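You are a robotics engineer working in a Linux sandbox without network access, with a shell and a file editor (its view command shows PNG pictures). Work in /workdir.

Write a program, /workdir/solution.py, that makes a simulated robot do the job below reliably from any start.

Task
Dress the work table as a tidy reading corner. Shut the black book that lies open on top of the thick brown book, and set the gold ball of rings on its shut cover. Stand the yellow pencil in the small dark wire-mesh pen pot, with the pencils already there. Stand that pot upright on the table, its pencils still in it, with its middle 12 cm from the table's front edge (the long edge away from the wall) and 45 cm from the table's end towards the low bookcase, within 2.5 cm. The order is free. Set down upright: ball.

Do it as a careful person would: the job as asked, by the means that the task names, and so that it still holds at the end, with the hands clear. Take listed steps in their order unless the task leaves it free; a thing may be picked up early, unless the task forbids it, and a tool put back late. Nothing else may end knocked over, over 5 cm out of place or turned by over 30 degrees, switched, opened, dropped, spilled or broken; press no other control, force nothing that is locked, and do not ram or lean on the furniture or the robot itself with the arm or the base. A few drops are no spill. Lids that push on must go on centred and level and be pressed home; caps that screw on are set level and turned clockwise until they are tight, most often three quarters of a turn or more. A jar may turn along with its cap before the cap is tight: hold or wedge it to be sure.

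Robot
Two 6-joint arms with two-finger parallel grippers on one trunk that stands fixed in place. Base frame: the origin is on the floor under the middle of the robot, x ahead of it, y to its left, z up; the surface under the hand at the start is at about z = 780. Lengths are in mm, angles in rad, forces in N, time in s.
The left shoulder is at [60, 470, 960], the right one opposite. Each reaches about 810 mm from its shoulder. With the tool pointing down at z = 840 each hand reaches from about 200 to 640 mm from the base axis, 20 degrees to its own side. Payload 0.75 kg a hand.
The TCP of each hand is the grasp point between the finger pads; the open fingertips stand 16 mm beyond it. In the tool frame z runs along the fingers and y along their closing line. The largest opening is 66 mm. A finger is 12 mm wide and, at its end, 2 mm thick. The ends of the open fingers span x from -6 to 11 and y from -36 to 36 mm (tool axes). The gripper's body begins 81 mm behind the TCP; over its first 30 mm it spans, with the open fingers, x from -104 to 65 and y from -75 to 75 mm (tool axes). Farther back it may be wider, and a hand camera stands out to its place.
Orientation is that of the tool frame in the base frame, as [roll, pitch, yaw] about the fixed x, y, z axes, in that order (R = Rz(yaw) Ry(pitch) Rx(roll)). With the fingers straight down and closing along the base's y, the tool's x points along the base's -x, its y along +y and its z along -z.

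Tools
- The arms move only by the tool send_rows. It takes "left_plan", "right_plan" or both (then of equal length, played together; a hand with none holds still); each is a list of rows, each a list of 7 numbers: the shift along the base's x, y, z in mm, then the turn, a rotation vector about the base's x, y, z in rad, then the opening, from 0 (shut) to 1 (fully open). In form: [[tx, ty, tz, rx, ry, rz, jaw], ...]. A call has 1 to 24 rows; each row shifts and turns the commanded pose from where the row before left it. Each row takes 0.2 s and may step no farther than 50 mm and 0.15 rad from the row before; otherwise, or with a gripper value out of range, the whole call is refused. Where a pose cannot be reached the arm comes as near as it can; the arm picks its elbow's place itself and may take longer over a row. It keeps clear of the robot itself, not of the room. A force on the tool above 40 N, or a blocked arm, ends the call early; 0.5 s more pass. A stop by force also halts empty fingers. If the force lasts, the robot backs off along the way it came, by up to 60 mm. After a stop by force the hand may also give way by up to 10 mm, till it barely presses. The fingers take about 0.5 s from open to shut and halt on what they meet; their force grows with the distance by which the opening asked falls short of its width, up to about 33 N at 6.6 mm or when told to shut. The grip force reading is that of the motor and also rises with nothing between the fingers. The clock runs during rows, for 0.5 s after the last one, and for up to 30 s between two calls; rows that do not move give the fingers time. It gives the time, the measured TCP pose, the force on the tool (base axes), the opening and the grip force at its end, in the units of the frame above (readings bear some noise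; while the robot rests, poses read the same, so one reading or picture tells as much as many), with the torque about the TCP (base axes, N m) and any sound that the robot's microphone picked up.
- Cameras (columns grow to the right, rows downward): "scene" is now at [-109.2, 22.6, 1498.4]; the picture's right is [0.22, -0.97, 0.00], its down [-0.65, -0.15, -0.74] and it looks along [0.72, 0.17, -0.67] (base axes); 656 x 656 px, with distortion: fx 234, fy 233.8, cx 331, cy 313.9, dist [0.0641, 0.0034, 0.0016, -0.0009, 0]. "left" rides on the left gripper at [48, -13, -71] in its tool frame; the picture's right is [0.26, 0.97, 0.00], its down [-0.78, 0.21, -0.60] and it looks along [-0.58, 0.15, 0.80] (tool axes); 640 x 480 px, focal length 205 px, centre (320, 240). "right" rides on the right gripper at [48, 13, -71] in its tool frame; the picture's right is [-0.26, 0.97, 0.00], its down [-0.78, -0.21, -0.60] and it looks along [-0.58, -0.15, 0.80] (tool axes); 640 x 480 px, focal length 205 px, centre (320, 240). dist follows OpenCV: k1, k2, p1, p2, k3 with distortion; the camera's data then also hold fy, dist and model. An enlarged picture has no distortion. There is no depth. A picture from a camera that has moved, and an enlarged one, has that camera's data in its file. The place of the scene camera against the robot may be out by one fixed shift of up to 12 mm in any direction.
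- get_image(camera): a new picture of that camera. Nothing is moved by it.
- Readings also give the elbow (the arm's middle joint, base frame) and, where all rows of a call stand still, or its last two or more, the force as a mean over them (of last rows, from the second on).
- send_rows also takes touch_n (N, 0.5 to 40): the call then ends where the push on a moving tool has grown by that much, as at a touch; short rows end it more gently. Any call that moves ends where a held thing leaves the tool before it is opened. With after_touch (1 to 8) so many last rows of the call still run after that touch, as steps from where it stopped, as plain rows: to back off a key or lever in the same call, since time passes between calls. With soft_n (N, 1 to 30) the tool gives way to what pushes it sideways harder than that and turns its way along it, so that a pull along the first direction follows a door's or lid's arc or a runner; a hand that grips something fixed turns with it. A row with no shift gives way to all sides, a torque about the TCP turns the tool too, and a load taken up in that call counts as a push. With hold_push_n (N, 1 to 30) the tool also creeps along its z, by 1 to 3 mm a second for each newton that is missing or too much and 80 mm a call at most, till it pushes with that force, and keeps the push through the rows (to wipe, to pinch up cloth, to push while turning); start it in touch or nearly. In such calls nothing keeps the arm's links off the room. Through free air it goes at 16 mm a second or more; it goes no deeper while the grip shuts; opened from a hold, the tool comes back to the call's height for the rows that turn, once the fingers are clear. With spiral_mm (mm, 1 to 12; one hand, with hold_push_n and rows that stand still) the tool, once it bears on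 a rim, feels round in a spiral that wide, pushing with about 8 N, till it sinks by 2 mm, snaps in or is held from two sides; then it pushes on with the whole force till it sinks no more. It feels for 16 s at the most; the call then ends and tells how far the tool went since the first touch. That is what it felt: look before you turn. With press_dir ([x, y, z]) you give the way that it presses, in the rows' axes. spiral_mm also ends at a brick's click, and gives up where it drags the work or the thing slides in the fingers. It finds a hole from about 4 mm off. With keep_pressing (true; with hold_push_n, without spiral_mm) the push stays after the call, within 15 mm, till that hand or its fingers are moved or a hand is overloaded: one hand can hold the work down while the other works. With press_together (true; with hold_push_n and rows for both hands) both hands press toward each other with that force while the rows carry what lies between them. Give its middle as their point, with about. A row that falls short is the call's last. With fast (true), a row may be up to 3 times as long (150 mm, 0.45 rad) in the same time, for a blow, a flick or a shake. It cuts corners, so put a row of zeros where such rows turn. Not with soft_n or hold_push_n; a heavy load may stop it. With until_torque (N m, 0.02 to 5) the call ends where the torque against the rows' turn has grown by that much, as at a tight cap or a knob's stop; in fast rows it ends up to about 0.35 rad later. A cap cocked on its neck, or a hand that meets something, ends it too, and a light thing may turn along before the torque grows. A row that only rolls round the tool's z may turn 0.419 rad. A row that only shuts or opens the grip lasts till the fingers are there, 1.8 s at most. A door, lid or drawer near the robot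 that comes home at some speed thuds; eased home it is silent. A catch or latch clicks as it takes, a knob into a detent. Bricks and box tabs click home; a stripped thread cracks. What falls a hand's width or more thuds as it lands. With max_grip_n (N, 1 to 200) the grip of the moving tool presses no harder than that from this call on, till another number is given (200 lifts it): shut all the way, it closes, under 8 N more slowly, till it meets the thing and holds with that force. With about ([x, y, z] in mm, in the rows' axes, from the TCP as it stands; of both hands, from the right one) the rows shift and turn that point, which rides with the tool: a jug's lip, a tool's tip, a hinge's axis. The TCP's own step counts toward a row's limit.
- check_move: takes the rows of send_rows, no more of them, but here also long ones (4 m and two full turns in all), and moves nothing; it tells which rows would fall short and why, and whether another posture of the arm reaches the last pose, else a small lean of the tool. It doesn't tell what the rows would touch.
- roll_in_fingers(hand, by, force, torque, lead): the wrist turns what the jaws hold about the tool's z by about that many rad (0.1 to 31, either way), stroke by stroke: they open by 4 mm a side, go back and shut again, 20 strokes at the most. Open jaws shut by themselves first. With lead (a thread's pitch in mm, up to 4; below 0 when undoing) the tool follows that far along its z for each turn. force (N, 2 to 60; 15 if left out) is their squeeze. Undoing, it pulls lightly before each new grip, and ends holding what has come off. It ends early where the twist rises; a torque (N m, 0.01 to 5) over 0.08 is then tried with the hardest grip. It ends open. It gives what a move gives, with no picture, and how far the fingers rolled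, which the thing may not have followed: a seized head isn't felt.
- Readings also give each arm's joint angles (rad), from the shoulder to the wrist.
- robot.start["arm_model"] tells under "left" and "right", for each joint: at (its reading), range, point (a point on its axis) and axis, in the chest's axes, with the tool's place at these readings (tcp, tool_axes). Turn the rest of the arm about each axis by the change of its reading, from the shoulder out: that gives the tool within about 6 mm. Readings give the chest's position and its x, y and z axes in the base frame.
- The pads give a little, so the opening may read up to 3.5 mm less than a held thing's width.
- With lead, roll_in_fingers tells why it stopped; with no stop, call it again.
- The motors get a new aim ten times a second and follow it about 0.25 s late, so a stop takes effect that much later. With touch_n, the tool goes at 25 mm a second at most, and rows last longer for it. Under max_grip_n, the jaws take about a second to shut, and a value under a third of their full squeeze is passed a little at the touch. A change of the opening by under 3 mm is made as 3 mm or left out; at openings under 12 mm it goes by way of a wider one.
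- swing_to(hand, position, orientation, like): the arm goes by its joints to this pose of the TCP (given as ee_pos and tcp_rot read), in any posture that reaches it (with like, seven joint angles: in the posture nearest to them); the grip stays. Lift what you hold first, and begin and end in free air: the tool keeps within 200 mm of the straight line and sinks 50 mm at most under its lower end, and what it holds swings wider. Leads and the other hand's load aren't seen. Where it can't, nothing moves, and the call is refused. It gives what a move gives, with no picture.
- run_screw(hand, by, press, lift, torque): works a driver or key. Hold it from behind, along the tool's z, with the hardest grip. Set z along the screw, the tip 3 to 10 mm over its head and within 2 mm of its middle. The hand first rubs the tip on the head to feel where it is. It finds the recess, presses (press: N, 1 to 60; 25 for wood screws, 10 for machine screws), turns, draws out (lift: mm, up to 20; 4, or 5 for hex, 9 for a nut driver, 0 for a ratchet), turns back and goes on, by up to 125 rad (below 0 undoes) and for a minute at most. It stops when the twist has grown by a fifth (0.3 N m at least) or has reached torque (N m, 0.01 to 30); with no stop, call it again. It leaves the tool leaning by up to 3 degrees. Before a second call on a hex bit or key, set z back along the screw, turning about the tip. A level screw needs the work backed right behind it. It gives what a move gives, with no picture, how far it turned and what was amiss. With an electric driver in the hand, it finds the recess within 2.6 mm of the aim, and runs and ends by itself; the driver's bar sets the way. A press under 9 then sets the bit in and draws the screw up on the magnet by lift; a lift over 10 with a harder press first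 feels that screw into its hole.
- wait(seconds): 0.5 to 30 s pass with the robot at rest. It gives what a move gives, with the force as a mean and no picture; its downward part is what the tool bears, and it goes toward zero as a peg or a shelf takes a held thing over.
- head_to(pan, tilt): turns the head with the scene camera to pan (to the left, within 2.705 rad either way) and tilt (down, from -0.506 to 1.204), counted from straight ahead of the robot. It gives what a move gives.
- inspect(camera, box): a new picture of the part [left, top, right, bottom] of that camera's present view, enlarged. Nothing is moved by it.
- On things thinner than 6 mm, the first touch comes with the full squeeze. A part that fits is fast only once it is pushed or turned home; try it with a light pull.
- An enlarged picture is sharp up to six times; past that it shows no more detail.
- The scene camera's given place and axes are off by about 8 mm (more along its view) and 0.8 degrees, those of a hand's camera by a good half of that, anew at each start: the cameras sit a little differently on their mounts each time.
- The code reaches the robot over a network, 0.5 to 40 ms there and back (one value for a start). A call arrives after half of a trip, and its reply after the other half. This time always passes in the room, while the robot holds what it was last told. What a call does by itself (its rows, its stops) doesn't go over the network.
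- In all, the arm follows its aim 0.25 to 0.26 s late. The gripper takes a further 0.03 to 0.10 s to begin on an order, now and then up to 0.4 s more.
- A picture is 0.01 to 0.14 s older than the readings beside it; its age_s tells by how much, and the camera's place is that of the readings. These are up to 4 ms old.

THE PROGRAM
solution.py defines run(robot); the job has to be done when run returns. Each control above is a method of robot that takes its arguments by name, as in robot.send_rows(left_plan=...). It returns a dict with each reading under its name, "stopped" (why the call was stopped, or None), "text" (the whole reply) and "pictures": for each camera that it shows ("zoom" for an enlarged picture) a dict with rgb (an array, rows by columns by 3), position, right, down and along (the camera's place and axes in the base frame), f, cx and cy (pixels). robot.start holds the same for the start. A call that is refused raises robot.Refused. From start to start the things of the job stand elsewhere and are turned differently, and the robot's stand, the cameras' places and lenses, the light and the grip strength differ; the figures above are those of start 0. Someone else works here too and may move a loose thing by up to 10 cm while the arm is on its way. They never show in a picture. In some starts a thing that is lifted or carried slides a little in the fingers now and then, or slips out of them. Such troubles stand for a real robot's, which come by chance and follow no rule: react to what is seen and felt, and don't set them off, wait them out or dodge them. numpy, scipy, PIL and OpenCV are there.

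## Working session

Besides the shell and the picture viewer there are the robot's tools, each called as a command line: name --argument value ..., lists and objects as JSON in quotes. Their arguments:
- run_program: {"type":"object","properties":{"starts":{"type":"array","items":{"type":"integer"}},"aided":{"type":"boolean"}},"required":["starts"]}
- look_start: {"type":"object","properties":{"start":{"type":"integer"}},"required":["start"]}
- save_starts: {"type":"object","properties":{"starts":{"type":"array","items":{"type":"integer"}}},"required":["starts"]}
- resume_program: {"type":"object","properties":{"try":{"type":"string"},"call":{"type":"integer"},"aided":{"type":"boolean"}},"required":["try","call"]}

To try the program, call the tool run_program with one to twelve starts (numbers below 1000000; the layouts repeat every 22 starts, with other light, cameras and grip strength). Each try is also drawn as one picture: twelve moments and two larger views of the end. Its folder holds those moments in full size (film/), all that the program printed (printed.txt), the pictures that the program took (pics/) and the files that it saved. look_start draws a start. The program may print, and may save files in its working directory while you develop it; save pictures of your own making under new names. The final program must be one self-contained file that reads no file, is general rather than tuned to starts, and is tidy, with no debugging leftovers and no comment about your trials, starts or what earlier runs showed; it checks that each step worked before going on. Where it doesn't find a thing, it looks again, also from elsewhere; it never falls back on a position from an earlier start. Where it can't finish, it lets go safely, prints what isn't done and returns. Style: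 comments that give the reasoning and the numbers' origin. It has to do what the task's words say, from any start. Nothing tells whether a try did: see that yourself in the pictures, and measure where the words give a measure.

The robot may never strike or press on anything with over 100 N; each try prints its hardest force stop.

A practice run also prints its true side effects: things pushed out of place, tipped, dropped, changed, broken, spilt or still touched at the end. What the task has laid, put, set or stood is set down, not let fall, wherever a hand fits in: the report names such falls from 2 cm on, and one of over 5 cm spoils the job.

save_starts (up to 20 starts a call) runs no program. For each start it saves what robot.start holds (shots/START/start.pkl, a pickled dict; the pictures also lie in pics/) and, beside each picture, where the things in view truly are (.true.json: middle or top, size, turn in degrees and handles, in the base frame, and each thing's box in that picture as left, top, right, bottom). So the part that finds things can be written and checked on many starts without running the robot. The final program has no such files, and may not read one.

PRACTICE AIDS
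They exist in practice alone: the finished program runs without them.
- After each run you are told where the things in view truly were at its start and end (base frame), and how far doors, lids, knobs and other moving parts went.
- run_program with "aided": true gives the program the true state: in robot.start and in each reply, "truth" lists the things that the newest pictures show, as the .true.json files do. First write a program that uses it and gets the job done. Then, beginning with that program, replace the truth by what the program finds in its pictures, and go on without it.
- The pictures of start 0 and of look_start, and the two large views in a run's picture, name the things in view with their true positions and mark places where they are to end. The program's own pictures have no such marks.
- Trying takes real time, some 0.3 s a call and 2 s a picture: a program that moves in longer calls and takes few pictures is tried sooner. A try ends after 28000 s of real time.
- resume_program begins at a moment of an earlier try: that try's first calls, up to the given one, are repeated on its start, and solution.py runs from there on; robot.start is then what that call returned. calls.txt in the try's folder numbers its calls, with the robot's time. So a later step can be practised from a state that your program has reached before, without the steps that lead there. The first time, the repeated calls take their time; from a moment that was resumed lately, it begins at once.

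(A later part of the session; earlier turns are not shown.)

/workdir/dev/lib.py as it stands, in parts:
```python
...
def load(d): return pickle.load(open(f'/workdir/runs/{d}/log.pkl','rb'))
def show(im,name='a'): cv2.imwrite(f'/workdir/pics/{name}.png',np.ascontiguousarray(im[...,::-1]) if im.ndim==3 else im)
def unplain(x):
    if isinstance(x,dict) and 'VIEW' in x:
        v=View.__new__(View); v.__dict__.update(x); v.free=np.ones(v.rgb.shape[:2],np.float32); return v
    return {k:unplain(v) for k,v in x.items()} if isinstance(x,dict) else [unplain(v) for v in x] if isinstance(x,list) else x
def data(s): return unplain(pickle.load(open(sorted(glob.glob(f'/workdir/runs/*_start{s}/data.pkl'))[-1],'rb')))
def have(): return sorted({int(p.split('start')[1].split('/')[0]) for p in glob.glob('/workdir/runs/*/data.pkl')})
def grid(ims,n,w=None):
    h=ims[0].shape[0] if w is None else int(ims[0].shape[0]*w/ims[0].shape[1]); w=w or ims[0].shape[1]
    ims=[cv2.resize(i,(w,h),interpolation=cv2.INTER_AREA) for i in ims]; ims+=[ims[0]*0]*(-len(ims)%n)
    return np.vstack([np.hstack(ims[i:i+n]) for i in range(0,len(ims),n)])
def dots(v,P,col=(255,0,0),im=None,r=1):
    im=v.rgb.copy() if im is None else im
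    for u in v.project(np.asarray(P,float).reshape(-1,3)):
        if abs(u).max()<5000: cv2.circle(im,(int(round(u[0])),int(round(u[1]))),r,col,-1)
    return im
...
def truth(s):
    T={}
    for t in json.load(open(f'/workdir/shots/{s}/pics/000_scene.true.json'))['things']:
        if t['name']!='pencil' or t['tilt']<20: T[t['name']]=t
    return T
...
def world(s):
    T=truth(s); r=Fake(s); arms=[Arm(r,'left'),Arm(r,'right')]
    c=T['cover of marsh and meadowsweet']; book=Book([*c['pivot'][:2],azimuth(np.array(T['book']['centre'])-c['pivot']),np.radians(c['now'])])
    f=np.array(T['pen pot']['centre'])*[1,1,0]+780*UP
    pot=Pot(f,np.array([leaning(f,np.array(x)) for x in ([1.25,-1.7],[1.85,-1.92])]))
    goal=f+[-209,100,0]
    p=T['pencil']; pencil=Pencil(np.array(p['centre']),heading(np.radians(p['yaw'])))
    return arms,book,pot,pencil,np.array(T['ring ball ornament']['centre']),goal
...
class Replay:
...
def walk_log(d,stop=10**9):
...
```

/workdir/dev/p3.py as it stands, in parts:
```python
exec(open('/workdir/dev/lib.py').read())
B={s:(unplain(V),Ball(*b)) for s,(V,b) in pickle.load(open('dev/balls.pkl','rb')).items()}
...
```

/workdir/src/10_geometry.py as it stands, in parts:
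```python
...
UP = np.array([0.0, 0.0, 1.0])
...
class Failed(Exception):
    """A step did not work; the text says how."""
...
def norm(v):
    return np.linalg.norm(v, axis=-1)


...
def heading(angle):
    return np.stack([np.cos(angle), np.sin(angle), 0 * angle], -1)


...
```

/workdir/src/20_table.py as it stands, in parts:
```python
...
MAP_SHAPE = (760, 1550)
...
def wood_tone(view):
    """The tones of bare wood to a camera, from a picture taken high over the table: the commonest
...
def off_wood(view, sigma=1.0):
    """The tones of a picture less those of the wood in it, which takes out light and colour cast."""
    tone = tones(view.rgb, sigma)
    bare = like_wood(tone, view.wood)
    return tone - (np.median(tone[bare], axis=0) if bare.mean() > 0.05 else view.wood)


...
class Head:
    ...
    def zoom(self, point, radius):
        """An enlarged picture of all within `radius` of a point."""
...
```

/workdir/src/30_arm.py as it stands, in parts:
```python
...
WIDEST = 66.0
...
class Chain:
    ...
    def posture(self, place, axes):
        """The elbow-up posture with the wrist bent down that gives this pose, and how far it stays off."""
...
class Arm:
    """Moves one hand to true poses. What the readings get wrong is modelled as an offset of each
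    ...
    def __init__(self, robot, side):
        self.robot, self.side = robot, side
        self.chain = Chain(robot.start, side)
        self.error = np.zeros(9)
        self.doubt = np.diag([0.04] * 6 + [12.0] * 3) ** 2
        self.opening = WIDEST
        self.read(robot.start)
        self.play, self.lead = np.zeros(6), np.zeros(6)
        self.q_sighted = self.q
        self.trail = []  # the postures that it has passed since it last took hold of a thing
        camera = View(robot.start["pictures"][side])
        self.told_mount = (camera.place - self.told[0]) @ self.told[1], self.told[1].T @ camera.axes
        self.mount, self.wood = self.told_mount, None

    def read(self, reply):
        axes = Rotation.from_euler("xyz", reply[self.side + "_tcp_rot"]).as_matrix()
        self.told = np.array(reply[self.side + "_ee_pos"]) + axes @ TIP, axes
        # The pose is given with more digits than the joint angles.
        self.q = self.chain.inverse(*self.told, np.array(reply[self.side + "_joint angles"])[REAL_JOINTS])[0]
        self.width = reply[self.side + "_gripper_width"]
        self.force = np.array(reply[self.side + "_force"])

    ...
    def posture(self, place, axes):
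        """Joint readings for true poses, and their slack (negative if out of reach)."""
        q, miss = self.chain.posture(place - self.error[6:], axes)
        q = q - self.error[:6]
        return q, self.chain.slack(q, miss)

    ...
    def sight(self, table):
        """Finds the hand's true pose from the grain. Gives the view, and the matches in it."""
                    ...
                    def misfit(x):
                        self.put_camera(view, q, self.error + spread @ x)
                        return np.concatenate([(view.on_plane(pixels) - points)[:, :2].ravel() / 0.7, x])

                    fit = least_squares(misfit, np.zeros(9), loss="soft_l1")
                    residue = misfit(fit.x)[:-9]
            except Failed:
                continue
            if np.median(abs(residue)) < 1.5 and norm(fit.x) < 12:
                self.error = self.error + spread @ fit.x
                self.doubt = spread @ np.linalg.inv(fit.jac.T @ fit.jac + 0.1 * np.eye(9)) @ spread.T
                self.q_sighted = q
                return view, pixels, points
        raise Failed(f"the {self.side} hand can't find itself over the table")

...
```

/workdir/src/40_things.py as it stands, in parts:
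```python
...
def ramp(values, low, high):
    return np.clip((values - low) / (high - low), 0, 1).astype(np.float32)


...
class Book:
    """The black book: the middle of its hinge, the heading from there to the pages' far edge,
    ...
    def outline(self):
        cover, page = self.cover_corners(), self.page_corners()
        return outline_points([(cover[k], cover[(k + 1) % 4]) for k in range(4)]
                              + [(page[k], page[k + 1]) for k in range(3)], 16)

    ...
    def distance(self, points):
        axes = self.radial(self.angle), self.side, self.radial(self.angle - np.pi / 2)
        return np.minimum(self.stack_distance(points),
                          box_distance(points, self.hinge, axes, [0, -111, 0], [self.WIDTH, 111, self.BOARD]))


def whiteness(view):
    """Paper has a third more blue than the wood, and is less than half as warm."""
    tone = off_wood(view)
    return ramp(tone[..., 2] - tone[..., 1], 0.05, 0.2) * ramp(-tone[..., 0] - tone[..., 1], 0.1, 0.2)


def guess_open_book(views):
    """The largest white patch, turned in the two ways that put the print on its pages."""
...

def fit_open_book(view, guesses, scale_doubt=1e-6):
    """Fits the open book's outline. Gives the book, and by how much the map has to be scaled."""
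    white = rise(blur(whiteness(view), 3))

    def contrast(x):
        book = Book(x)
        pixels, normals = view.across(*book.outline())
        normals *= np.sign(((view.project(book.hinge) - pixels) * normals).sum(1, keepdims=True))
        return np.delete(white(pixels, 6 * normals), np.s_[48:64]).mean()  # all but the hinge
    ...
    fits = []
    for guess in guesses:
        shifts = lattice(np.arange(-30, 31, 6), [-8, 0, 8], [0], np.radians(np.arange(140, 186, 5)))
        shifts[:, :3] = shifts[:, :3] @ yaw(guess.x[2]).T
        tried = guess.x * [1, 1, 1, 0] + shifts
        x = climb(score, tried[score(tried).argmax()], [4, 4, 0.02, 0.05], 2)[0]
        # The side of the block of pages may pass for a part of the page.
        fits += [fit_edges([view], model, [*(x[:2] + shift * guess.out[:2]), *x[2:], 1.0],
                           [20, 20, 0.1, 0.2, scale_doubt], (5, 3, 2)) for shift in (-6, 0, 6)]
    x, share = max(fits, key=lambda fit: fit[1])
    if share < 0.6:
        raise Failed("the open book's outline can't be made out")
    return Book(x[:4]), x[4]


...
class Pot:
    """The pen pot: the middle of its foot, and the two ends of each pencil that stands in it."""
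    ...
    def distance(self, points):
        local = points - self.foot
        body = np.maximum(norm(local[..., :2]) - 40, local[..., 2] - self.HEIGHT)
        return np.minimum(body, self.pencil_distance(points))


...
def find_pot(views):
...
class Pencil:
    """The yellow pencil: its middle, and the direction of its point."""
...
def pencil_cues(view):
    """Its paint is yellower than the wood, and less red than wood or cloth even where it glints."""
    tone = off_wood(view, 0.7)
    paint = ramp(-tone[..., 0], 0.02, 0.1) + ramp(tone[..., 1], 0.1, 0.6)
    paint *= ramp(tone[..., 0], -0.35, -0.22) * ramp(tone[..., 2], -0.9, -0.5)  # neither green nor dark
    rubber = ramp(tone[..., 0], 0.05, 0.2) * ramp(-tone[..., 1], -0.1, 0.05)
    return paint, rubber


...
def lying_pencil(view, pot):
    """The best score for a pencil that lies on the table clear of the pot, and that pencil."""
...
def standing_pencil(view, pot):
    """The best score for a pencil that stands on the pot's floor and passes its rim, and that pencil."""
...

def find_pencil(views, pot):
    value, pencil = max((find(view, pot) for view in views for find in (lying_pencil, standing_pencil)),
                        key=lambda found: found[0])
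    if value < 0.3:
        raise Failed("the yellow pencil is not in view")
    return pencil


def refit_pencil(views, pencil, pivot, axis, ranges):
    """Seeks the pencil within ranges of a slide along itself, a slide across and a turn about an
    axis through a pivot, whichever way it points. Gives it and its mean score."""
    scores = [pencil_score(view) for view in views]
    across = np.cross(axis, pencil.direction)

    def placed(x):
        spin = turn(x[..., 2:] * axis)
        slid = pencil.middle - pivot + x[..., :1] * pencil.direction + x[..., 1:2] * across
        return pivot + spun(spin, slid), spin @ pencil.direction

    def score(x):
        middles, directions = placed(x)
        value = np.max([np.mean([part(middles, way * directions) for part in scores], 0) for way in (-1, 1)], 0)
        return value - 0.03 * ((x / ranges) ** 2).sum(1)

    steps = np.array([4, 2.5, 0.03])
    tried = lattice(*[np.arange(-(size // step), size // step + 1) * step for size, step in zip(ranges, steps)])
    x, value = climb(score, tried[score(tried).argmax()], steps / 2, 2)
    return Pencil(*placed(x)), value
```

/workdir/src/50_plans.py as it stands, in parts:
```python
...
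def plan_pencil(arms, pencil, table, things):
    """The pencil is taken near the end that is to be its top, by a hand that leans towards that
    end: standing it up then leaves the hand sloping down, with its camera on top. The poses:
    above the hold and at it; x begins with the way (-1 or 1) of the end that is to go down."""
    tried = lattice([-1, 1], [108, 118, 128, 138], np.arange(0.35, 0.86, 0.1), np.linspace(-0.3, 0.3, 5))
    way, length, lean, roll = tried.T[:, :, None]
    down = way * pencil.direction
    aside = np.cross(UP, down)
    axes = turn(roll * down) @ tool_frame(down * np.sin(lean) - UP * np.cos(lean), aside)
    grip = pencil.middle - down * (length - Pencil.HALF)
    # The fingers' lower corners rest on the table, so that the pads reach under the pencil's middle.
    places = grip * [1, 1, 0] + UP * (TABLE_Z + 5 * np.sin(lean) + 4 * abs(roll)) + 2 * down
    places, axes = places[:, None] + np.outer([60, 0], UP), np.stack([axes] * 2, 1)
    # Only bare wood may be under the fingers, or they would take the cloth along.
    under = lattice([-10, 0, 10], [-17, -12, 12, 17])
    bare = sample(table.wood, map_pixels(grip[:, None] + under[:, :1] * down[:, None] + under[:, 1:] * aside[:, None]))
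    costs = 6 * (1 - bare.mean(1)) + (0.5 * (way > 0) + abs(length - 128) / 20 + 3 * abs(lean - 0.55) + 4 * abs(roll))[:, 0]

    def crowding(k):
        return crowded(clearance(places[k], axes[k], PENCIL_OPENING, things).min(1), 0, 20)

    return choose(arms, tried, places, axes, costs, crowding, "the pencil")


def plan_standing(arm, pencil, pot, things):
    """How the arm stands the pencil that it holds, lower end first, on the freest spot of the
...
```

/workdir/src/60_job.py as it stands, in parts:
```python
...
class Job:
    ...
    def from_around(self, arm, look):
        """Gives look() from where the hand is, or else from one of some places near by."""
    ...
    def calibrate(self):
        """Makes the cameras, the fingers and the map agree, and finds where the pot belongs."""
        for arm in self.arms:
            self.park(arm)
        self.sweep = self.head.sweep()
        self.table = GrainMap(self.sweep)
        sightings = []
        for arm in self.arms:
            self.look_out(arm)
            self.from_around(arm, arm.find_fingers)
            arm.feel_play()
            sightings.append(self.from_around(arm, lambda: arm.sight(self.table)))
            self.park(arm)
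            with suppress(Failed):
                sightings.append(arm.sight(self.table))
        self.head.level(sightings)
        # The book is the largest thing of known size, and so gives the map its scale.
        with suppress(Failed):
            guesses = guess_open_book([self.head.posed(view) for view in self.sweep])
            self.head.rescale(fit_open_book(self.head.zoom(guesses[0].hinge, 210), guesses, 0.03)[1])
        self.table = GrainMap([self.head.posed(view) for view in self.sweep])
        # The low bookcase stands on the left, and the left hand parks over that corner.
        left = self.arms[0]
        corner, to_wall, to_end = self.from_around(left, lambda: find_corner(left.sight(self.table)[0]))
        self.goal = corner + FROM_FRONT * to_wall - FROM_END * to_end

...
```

View /workdir/pics/a.png

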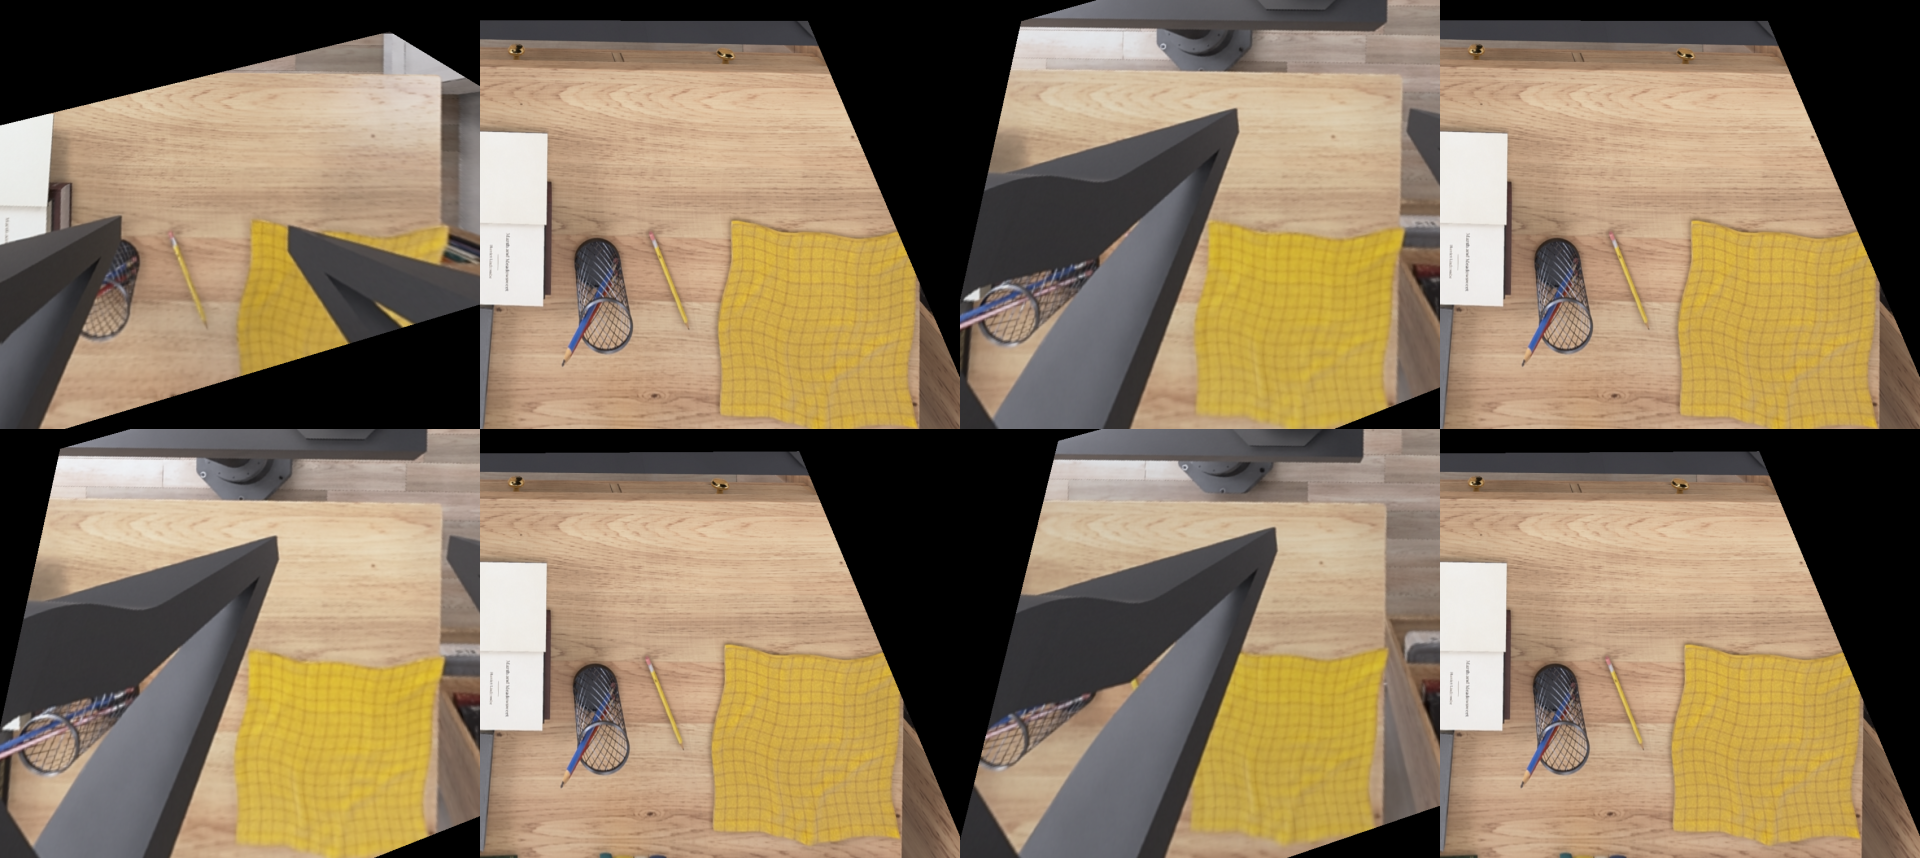

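```bash
cd /workdir && cat > dev/ed.py <<'E'
def sub(f,a,b):
    f='/workdir/src/'+f; s=open(f).read(); assert s.count(a)==1,(f,a,s.count(a)); open(f,'w').write(s.replace(a,b))
def cut(f,a,b,new):
    f='/workdir/src/'+f; s=open(f).read(); i=s.index(a); j=s.index(b,i+1) if b else len(s); open(f,'w').write(s[:i]+new+s[j:])
E
python - <<'E'
exec(open('/workdir/dev/ed.py').read())
f='30_arm.py'
sub(f,'''        self.error = np.zeros(9)
        self.doubt = np.diag([0.04] * 6 + [12.0] * 3) ** 2
        self.opening = WIDEST
''','''        self.forget()
        self.opening = WIDEST
''')
sub(f,'''    def read(self, reply):
''','''    def forget(self):
        """Takes the readings as they come: some degrees and about a centimetre out."""
        self.error, self.doubt = np.zeros(9), np.diag([0.04] * 6 + [12.0] * 3) ** 2

    def read(self, reply):
''')
sub(f,'norm(fit.x) < 12','norm(fit.x) < 20')
f='60_job.py'
sub(f,'''        # The low bookcase stands''','''        for arm in self.arms:
            arm.forget()
            self.from_around(arm, lambda: arm.sight(self.table))
        # The low bookcase stands''')
E
cat > dev/q.py <<'E'
exec(open('/workdir/dev/lib.py').read())
# the book fit on the stored data sets
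for s in have():
    d=data(s); w=wood_tone(d['sweep'][2])
    for v in d['sweep']+[d['book']]: v.wood=w
    try:
        g=guess_open_book(d['sweep']); b=fit_open_book(d['book'],g)[0]; print(s,b.x[:2],np.degrees(b.x[2:]),truth(s)['cover of marsh and meadowsweet']['now'],[(x.x[:2],np.degrees(x.x[2]).round()) for x in g])
    except Failed as f: print(s,f,[(x.x[:2],np.degrees(x.x[2]).round()) for x in g]); b=None
    if s in(19,12): show(grid([dots(d['book'],b.outline()[0]) if b else d['book'].rgb,np.repeat((whiteness(d['book'])*255).astype(np.uint8)[...,None],3,2)],2),'a' if s==19 else 'b')
E
python dev/q.py
```

```text
0 [470.4 -95.4] [360.6 164.3] 163.7 [(array([484.5, -99.5]), np.float64(90.0)), (array([484.5, -99.5]), np.float64(360.0))]
2 [ 397.8 -220.5] [359.5 179. ] 179.0 [(array([ 396.8, -221.7]), np.float64(89.0)), (array([ 396.8, -221.7]), np.float64(359.0))]
3 [ 533.5 -148.3] [176.6 186.1] 185.0 [(array([ 522.5, -150.4]), np.float64(267.0)), (array([ 522.5, -150.4]), np.float64(177.0))]
5 [ 433.8 -100.8] [360.6 172.1] 169.5 [(array([ 438., -102.]), np.float64(90.0)), (array([ 438., -102.]), np.float64(360.0))]
12 [ 413.3 -189.7] [  0.3 181.7] 185.0 [(array([ 409.5, -188. ]), np.float64(0.0)), (array([ 409.5, -188. ]), np.float64(90.0))]
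16 [ 467.3 -158.4] [359.9 163.8] 163.3 [(array([ 482.5, -163.5]), np.float64(90.0)), (array([ 482.5, -163.5]), np.float64(360.0))]
19 the open book's outline can't be made out [(array([472.5, -95.7]), np.float64(89.0)), (array([472.5, -95.7]), np.float64(359.0))]
```

View /workdir/pics/a.png

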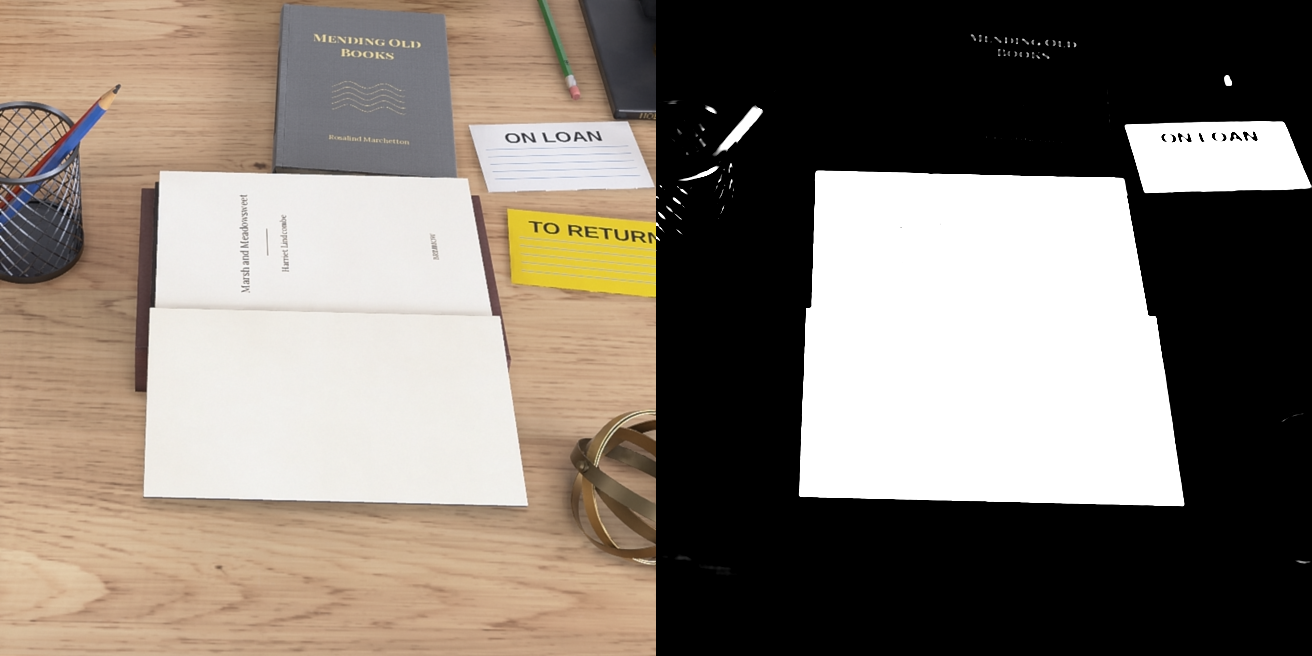

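```bash
cd /workdir && cat > dev/q.py <<'E'
exec(open('/workdir/dev/lib.py').read())
for s in have():
    d=data(s); w=wood_tone(d['sweep'][2])
    for v in d['sweep']+[d['book']]: v.wood=w
    g=guess_open_book(d['sweep']); b,k=fit_open_book(d['book'],g,0.03); print(s,b.x[:2],np.degrees(b.x[2:]),truth(s)['cover of marsh and meadowsweet']['now'],round(k,4))
E
python dev/q.py
```

```text
0 [471.4 -95.3] [360.6 164.7] 163.7 0.9972
2 [ 398.1 -219.7] [359.5 178.9] 179.0 0.9961
3 [ 533.5 -148.2] [176.8 185.1] 185.0 1.011
5 [430.2 -97.9] [360.4 169.5] 169.5 0.985
12 [ 414.7 -190.7] [  0.2 184.8] 185.0 1.0182
16 [ 466.7 -158.1] [359.8 163.6] 163.3 0.9968
19 [477.1 -94.9] [359.1 185. ] 185.0 0.9801
```

```bash
cd /workdir && python - <<'E'
exec(open('/workdir/dev/ed.py').read())
sub('40_things.py','def fit_open_book(view, guesses, scale_doubt=1e-6):','def fit_open_book(view, guesses):')
sub('40_things.py','[20, 20, 0.1, 0.2, scale_doubt]','[20, 20, 0.1, 0.2, 0.03]')
sub('60_job.py','guesses, 0.03)[1]','guesses)[1]')
E
cat > dev/mkset.py <<'E'
exec(open('/workdir/dev/lib.py').read())
# keeps every posed picture of a run, for trying finders offline
class J0(Job):
    def calibrate(s):
        A=Arm.forget; fa=Job.from_around; n=[0]
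        def from_around(j,arm,look):
            n[0]+=1
            if OLD and n[0] in(5,6): return
            return fa(j,arm,look)
        Job.from_around=from_around
        try: Job.calibrate(s)
        finally: Job.from_around=fa
def calibrated(d):
    r=Replay(d); j=J0(r); j.calibrate(); return r,j
for d in sys.argv[1:]:
    OLD=int(d[:3])<=14
    out=[]
    for i,kind,v,j in walk_log(d,345):
        if kind=='lost': continue
        for w in (v if kind=='sweep' else [v]): 
            x=dict(w.__dict__); del x['free']; out.append((i,kind,dict(x,VIEW=1)))
    pickle.dump((j.goal,out),open(f'/workdir/runs/{d}/views.pkl','wb'))
E
cat >> dev/lib.py <<'E'
def views(d):
    g,out=pickle.load(open(f'/workdir/runs/{d}/views.pkl','rb')); return g,[(i,k,unplain(v)) for i,k,v in out]
E
(python dev/mkset.py 014_start5 014_start3 013_start2 012_start0 > /tmp/o1 2>&1 & python dev/mkset.py 014_start19 014_start14 013_start12 >/tmp/o2 2>&1; wait); cat /tmp/o1 /tmp/o2; ls -la runs/*/views.pkl; df -h /workdir | tail -1
```

```text
Traceback (most recent call last):
  File "/workdir/dev/mkset.py", line 18, in <module>
    for i,kind,v,j in walk_log(d,345):
                      ~~~~~~~~^^^^^^^
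  File "<string>", line 80, in walk_log
  File "/workdir/dev/mkset.py", line 14, in calibrated
    r=Replay(d); j=J0(r); j.calibrate(); return r,j
                          ~~~~~~~~~~~^^
  File "/workdir/dev/mkset.py", line 11, in calibrate
    try: Job.calibrate(s)
         ~~~~~~~~~~~~~^^^
  File "/workdir/src/60_job.py", line 94, in calibrate
    self.park(arm)
    ~~~~~~~~~^^^^^
  File "/workdir/src/60_job.py", line 33, in park
    arm.follow([self.overhead(arm, arm.pose)])
    ~~~~~~~~~~^^^^^^^^^^^^^^^^^^^^^^^^^^^^^^^^
  File "/workdir/src/30_arm.py", line 160, in follow
    self.drive(postures[1:], pace)
    ~~~~~~~~~~^^^^^^^^^^^^^^^^^^^^
  File "/workdir/src/30_arm.py", line 149, in drive
    self.send(aims)
    ~~~~~~~~~^^^^^^
  File "/workdir/src/30_arm.py", line 134, in send
    reply = self.robot.send_rows(**{self.side + "_plan": rows[first:first + 24]}, **options)
  File "<string>", line 57, in f
End: 6 send_rows
-rw-r--r-- 1 agent agent  69898237 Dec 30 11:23 runs/013_start12/views.pkl
-rw-r--r-- 1 agent agent  73585808 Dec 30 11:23 runs/013_start2/views.pkl
-rw-r--r-- 1 agent agent  85020219 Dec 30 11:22 runs/014_start14/views.pkl
-rw-r--r-- 1 agent agent 124118827 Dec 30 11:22 runs/014_start19/views.pkl
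-rw-r--r-- 1 agent agent  69898246 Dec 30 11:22 runs/014_start3/views.pkl
-rw-r--r-- 1 agent agent 161197684 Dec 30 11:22 runs/014_start5/views.pkl
/dev/vda        252G  4.0G   78G   5% /
```

```bash
cd /workdir && cat > dev/q.py <<'E'
exec(open('/workdir/dev/lib.py').read())
old=pencil_cues
def new(view):
    tone = off_wood(view, 0.7)
    paint = ramp(-tone[..., 0], 0.02, 0.1) * ramp(tone[..., 1], -0.08, 0.0) + ramp(tone[..., 1], 0.1, 0.6)
    paint *= ramp(tone[..., 0], -0.35, -0.22) * ramp(tone[..., 2], -0.9, -0.5)
    rubber = ramp(tone[..., 0], 0.05, 0.2) * ramp(-tone[..., 1], -0.1, 0.05)
    return paint, rubber
for d in sys.argv[1:]:
    goal,V=views(d); print(d); pot=None; last=None; n=0
    for k,(i,kind,v) in enumerate(V):
        if kind=='sweep' and (k+1==len(V) or V[k+1][1]!='sweep' ) and V[k-2][1]=='sweep':
            sw=[x[2] for x in V[k-2:k+1]]; n+=1
            if n>6 and d=='014_start5' and i<300: continue
            try: pot=find_pot(sw)
            except Failed: print(i,'nopot'); continue
            zs=[x[2] for x in V[k+1:k+4] if x[1]=='head'][1:]
            hs=[x[2] for x in V[k+1:k+4] if x[1]=='hand' and x[2].place[2]>1100]
            line=f'{i}'
            for name,vs in (('sw',sw),('z',zs),('h',hs)):
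                if not vs: continue
                for pencil_cues in (old,new):
                    l=max((lying_pencil(v,pot) for v in vs),key=lambda x:x[0]); st=max(standing_pencil(v,pot)[0] for v in vs)
                    line+=f' {name if pencil_cues is old else ">"} L{l[0]:.2f}{"(%d,%d)"%tuple(l[1].middle[:2]) if l[1] and pencil_cues is new else ""} S{st:.2f}'
            print(line)
E
(python dev/q.py 014_start5 014_start3 013_start2 > /tmp/o1 2>&1 & python dev/q.py 014_start19 014_start14 013_start12 >/tmp/o2 2>&1; wait); cat /tmp/o1 /tmp/o2
```

```text
014_start5
42 sw L0.58 S0.28 > L0.51(552,263) S0.15 z L0.69 S0.21 > L0.60(551,262) S0.15
75 sw L0.58 S0.25 > L0.51(552,263) S0.15 z L0.67 S0.29 > L0.60(551,262) S0.15
102 sw L0.59 S0.20 > L0.51(551,262) S0.15 z L0.70 S0.21 > L0.60(551,262) S0.15
123 sw L0.59 S0.25 > L0.51(552,263) S0.15 z L0.70 S0.29 > L0.60(551,262) S0.15
157 sw L0.29 S0.25 > L0.29(866,-183) S0.32 z L0.27 S0.27 > L0.29(380,218) S0.33 h L0.20 S0.51 > L0.00(336,128) S0.51
169 sw L0.29 S0.26 > L0.29(865,-172) S0.32 z L0.27 S0.28 > L0.29(380,218) S0.34 h L0.19 S0.51 > L0.00(336,128) S0.51
304 sw L0.29 S0.26 > L0.29(866,-180) S0.32 z L0.26 S0.28 > L0.30(427,190) S0.34 h L0.00 S0.49 > L0.00(335,128) S0.49
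316 sw L0.29 S0.26 > L0.29(865,-172) S0.32 z L0.26 S0.27 > L0.29(380,218) S0.33 h L0.00 S0.52 > L0.00(335,128) S0.51
328 sw L0.29 S0.26 > L0.29(866,-180) S0.32 z L0.26 S0.28 > L0.29(381,217) S0.34 h L0.17 S0.50 > L0.00(330,131) S0.49
340 sw L0.29 S0.25 > L0.29(866,-172) S0.31 z L0.28 S0.27 > L0.29(380,218) S0.33
014_start3
42 sw L0.62 S0.18 > L0.65(564,171) S0.14 z L0.71 S0.20 > L0.74(562,171) S0.15
79 sw L0.64 S0.29 > L0.68(564,171) S0.15 z L0.73 S0.29 > L0.77(563,171) S0.16
105 sw L0.64 S0.29 > L0.68(564,171) S0.16 z L0.71 S0.29 > L0.77(562,170) S0.16
141 sw L0.31 S0.55 > L0.31(840,-234) S0.60 z L0.00 S0.56 > L0.00 S0.65
195 sw L0.31 S0.55 > L0.31(840,-234) S0.60 z L0.00 S0.57 > L0.00 S0.66
013_start2
014_start19
47 sw L0.59 S0.16 > L0.62(623,227) S0.14 z L0.70 S0.18 > L0.73(623,227) S0.15
84 sw L0.62 S0.24 > L0.65(623,227) S0.15 z L0.72 S0.26 > L0.75(622,226) S0.15
116 sw L0.61 S0.25 > L0.65(623,227) S0.15 z L0.72 S0.26 > L0.75(623,227) S0.15
141 sw L0.61 S0.24 > L0.64(562,156) S0.15 z L0.71 S0.25 > L0.74(562,156) S0.15
169 sw L0.64 S0.23 > L0.68(562,161) S0.15 z L0.72 S0.25 > L0.75(561,161) S0.15
229 sw L0.64 S0.23 > L0.68(561,161) S0.15 z L0.72 S0.25 > L0.75(560,161) S0.15
275 sw L0.39 S0.25 > L0.27(852,-319) S0.24 z L0.41 S0.27 > L0.00 S0.25
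308 sw L0.39 S0.25 > L0.27(852,-319) S0.24 z L0.41 S0.27 > L0.00 S0.26
337 sw L0.39 S0.26 > L0.27(853,-319) S0.24 z L0.40 S0.27 > L0.00 S0.26
014_start14
47 sw L0.62 S0.24 > L0.65(542,151) S0.15 z L0.71 S0.25 > L0.74(543,150) S0.15
83 sw L0.65 S0.36 > L0.68(542,151) S0.15 z L0.74 S0.30 > L0.77(543,150) S0.15
112 sw L0.65 S0.36 > L0.68(542,151) S0.15 z L0.74 S0.32 > L0.77(544,150) S0.15
130 sw L0.67 S0.36 > L0.71(463,108) S0.22 z L0.73 S0.32 > L0.75(462,108) S0.22
166 sw L0.27 S0.49 > L0.27(846,-249) S0.59 z L0.00 S0.47 > L0.00(411,94) S0.62
223 sw L0.28 S0.48 > L0.27(847,-253) S0.59 z L0.00 S0.48 > L0.00(411,94) S0.62
013_start12
42 sw L0.62 S0.21 > L0.65(543,140) S0.15 z L0.73 S0.25 > L0.75(543,139) S0.16
80 sw L0.64 S0.27 > L0.67(543,139) S0.15 z L0.75 S0.24 > L0.77(543,141) S0.16
112 sw L0.66 S0.28 > L0.68(543,139) S0.15 z L0.75 S0.24 > L0.78(543,137) S0.16
148 sw L0.27 S0.64 > L0.27(510,243) S0.65 z L0.00 S0.68 > L0.00(300,102) S0.70
199 sw L0.27 S0.65 > L0.27(517,244) S0.66 z L0.00 S0.67 > L0.00(297,103) S0.69
```

```bash
cd /workdir && python - <<'E'
exec(open('/workdir/dev/ed.py').read())
f='40_things.py'
sub(f,'''    paint = ramp(-tone[..., 0], 0.02, 0.1) + ramp(tone[..., 1], 0.1, 0.6)
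''','''    paint = ramp(-tone[..., 0], 0.02, 0.1) * ramp(tone[..., 1], -0.08, 0.0) + ramp(tone[..., 1], 0.1, 0.6)
''')
cut(f,'def find_pencil(','def refit_pencil','''def find_pencil(views, zoom, pot):
    """In full view it scores 0.6 or more. Other things score up to 0.3 as a lying pencil and 0.2
    as a standing one, which the pot's mesh and its other pencils hide in part."""
    value, pencil = standing_pencil(zoom(pot.foot + 70 * UP, 120), pot)
    found = [(value + 0.1, pencil)]
    value, pencil = max((lying_pencil(view, pot) for view in views), key=lambda one: one[0])
    if value > 0.33:
        found.append(lying_pencil(zoom(pencil.middle, 125), pot))
    value, pencil = max(found, key=lambda one: one[0])
    if value < 0.4:
        raise Failed("the yellow pencil is not in view")
    return pencil


''')
E
cat > dev/q.py <<'E'
exec(open('/workdir/dev/lib.py').read())
src=open('/workdir/src/50_plans.py').read()
rng=np.random.default_rng(0)
class T: wood=np.ones(MAP_SHAPE,np.float32)
cases=[]
for s in range(22):
    arms,book,pot,pencil,ball,goal=world(s)
    pot=Pot(goal,pot.pencils+goal-pot.foot); book=Book([*book.x[:3],0])
    n=0
    while n<4:
        a=rng.uniform(0,6.28); m=pencil.middle+heading(a)*rng.uniform(50,100)*(n>0); p=Pencil(m,pencil.direction)
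        pts=np.linspace(*p.ends,20)
        if (norm((pts-pot.foot)[:,:2]).min()<50 or book.distance(pts).min()<10 or pts[:,1].max()>goal[1]+120) and n: continue
        n+=1; cases.append((s,arms,book,pot,p))
for name,a,b in (('old','',''),('noroll',"np.arange(0.35, 0.86, 0.1), np.linspace(-0.3, 0.3, 5))","np.arange(0.15, 0.86, 0.1), [0.0])")):
    exec(src.replace(a,b) if a else src); out=[]
    for s,arms,book,pot,p in cases:
        try:
            pl=plan_pencil(arms[:1],p,T,[book.distance,pot.distance]); arm=arms[0]; arm.q=arm.posture(*pl.poses[1])[0]
            try: st=plan_standing(arm,Pencil(p.middle,pl.x[0]*p.direction),pot,[book.distance]).cost
            except Failed: st=np.inf
            if pl.cost>1.5 or st>3: out.append(f'{s}:{pl.x.round(2).tolist()}c{pl.cost:.1f}/{st:.1f}')
        except Failed: out.append(f'{s}:FAIL{(p.middle-pot.foot)[:2]}')
    print(name,len(cases),len(out),' '.join(out))
E
python dev/q.py
```

```text
old 88 24 0:[1.0, 128.0, 0.35, 0.15]c2.5/1.2 2:[1.0, 128.0, 0.35, -0.3]c2.4/1.3 2:[1.0, 128.0, 0.35, -0.3]c2.5/1.3 3:[1.0, 128.0, 0.35, 0.0]c1.8/1.1 3:[-1.0, 128.0, 0.45, 0.15]c1.8/1.2 4:[-1.0, 128.0, 0.55, -0.15]c1.6/1.1 4:[1.0, 128.0, 0.55, 0.15]c2.1/1.3 4:[1.0, 128.0, 0.45, 0.15]c2.3/1.3 6:[1.0, 108.0, 0.35, -0.3]c5.4/1.6 7:[1.0, 128.0, 0.35, 0.0]c1.9/1.2 7:[-1.0, 108.0, 0.35, 0.0]c1.9/1.5 9:[1.0, 128.0, 0.35, -0.3]c3.1/1.2 9:[1.0, 128.0, 0.55, -0.3]c2.2/1.2 10:[1.0, 128.0, 0.35, 0.15]c2.5/1.2 11:[1.0, 128.0, 0.55, 0.15]c1.9/1.4 13:[1.0, 108.0, 0.35, -0.3]c4.4/1.5 13:[1.0, 128.0, 0.35, 0.0]c1.9/1.3 15:[-1.0, 108.0, 0.35, 0.0]c1.8/1.5 15:[1.0, 128.0, 0.35, 0.0]c1.7/1.2 16:FAIL[281.3 -11.4] 16:FAIL[291.9 -22.2] 18:[1.0, 128.0, 0.35, 0.3]c3.4/1.2 19:[-1.0, 128.0, 0.35, 0.3]c2.8/1.2 20:[1.0, 128.0, 0.55, 0.15]c1.8/1.4
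noroll 88 24 0:[1.0, 128.0, 0.25, 0.0]c2.3/1.2 2:[1.0, 118.0, 0.15, 0.0]c2.4/1.3 2:[1.0, 118.0, 0.15, 0.0]c3.6/1.3 3:[1.0, 128.0, 0.35, 0.0]c1.8/1.1 3:[-1.0, 128.0, 0.25, 0.0]c1.7/1.3 4:FAIL[272.1  -0.5] 4:[1.0, 128.0, 0.35, 0.0]c2.2/1.3 4:[1.0, 128.0, 0.15, 0.0]c2.5/1.3 6:[-1.0, 128.0, 0.15, 0.0]c2.3/1.1 7:[1.0, 128.0, 0.25, 0.0]c1.9/1.2 7:[-1.0, 128.0, 0.15, 0.0]c1.9/1.2 9:[1.0, 108.0, 0.15, 0.0]c4.3/2.4 9:FAIL[125.7  46.1] 10:[1.0, 128.0, 0.25, 0.0]c2.3/1.2 11:FAIL[303.3  13.2] 13:[1.0, 108.0, 0.15, 0.0]c4.3/2.3 13:[1.0, 128.0, 0.25, 0.0]c1.7/1.3 15:[1.0, 128.0, 0.35, 0.0]c1.7/1.2 16:FAIL[226.  40.] 16:FAIL[281.3 -11.4] 16:FAIL[291.9 -22.2] 18:[-1.0, 108.0, 0.15, 0.0]c2.4/2.3 19:[-1.0, 108.0, 0.15, 0.0]c3.1/2.4 20:[1.0, 128.0, 0.65, 0.0]c1.9/1.5
```

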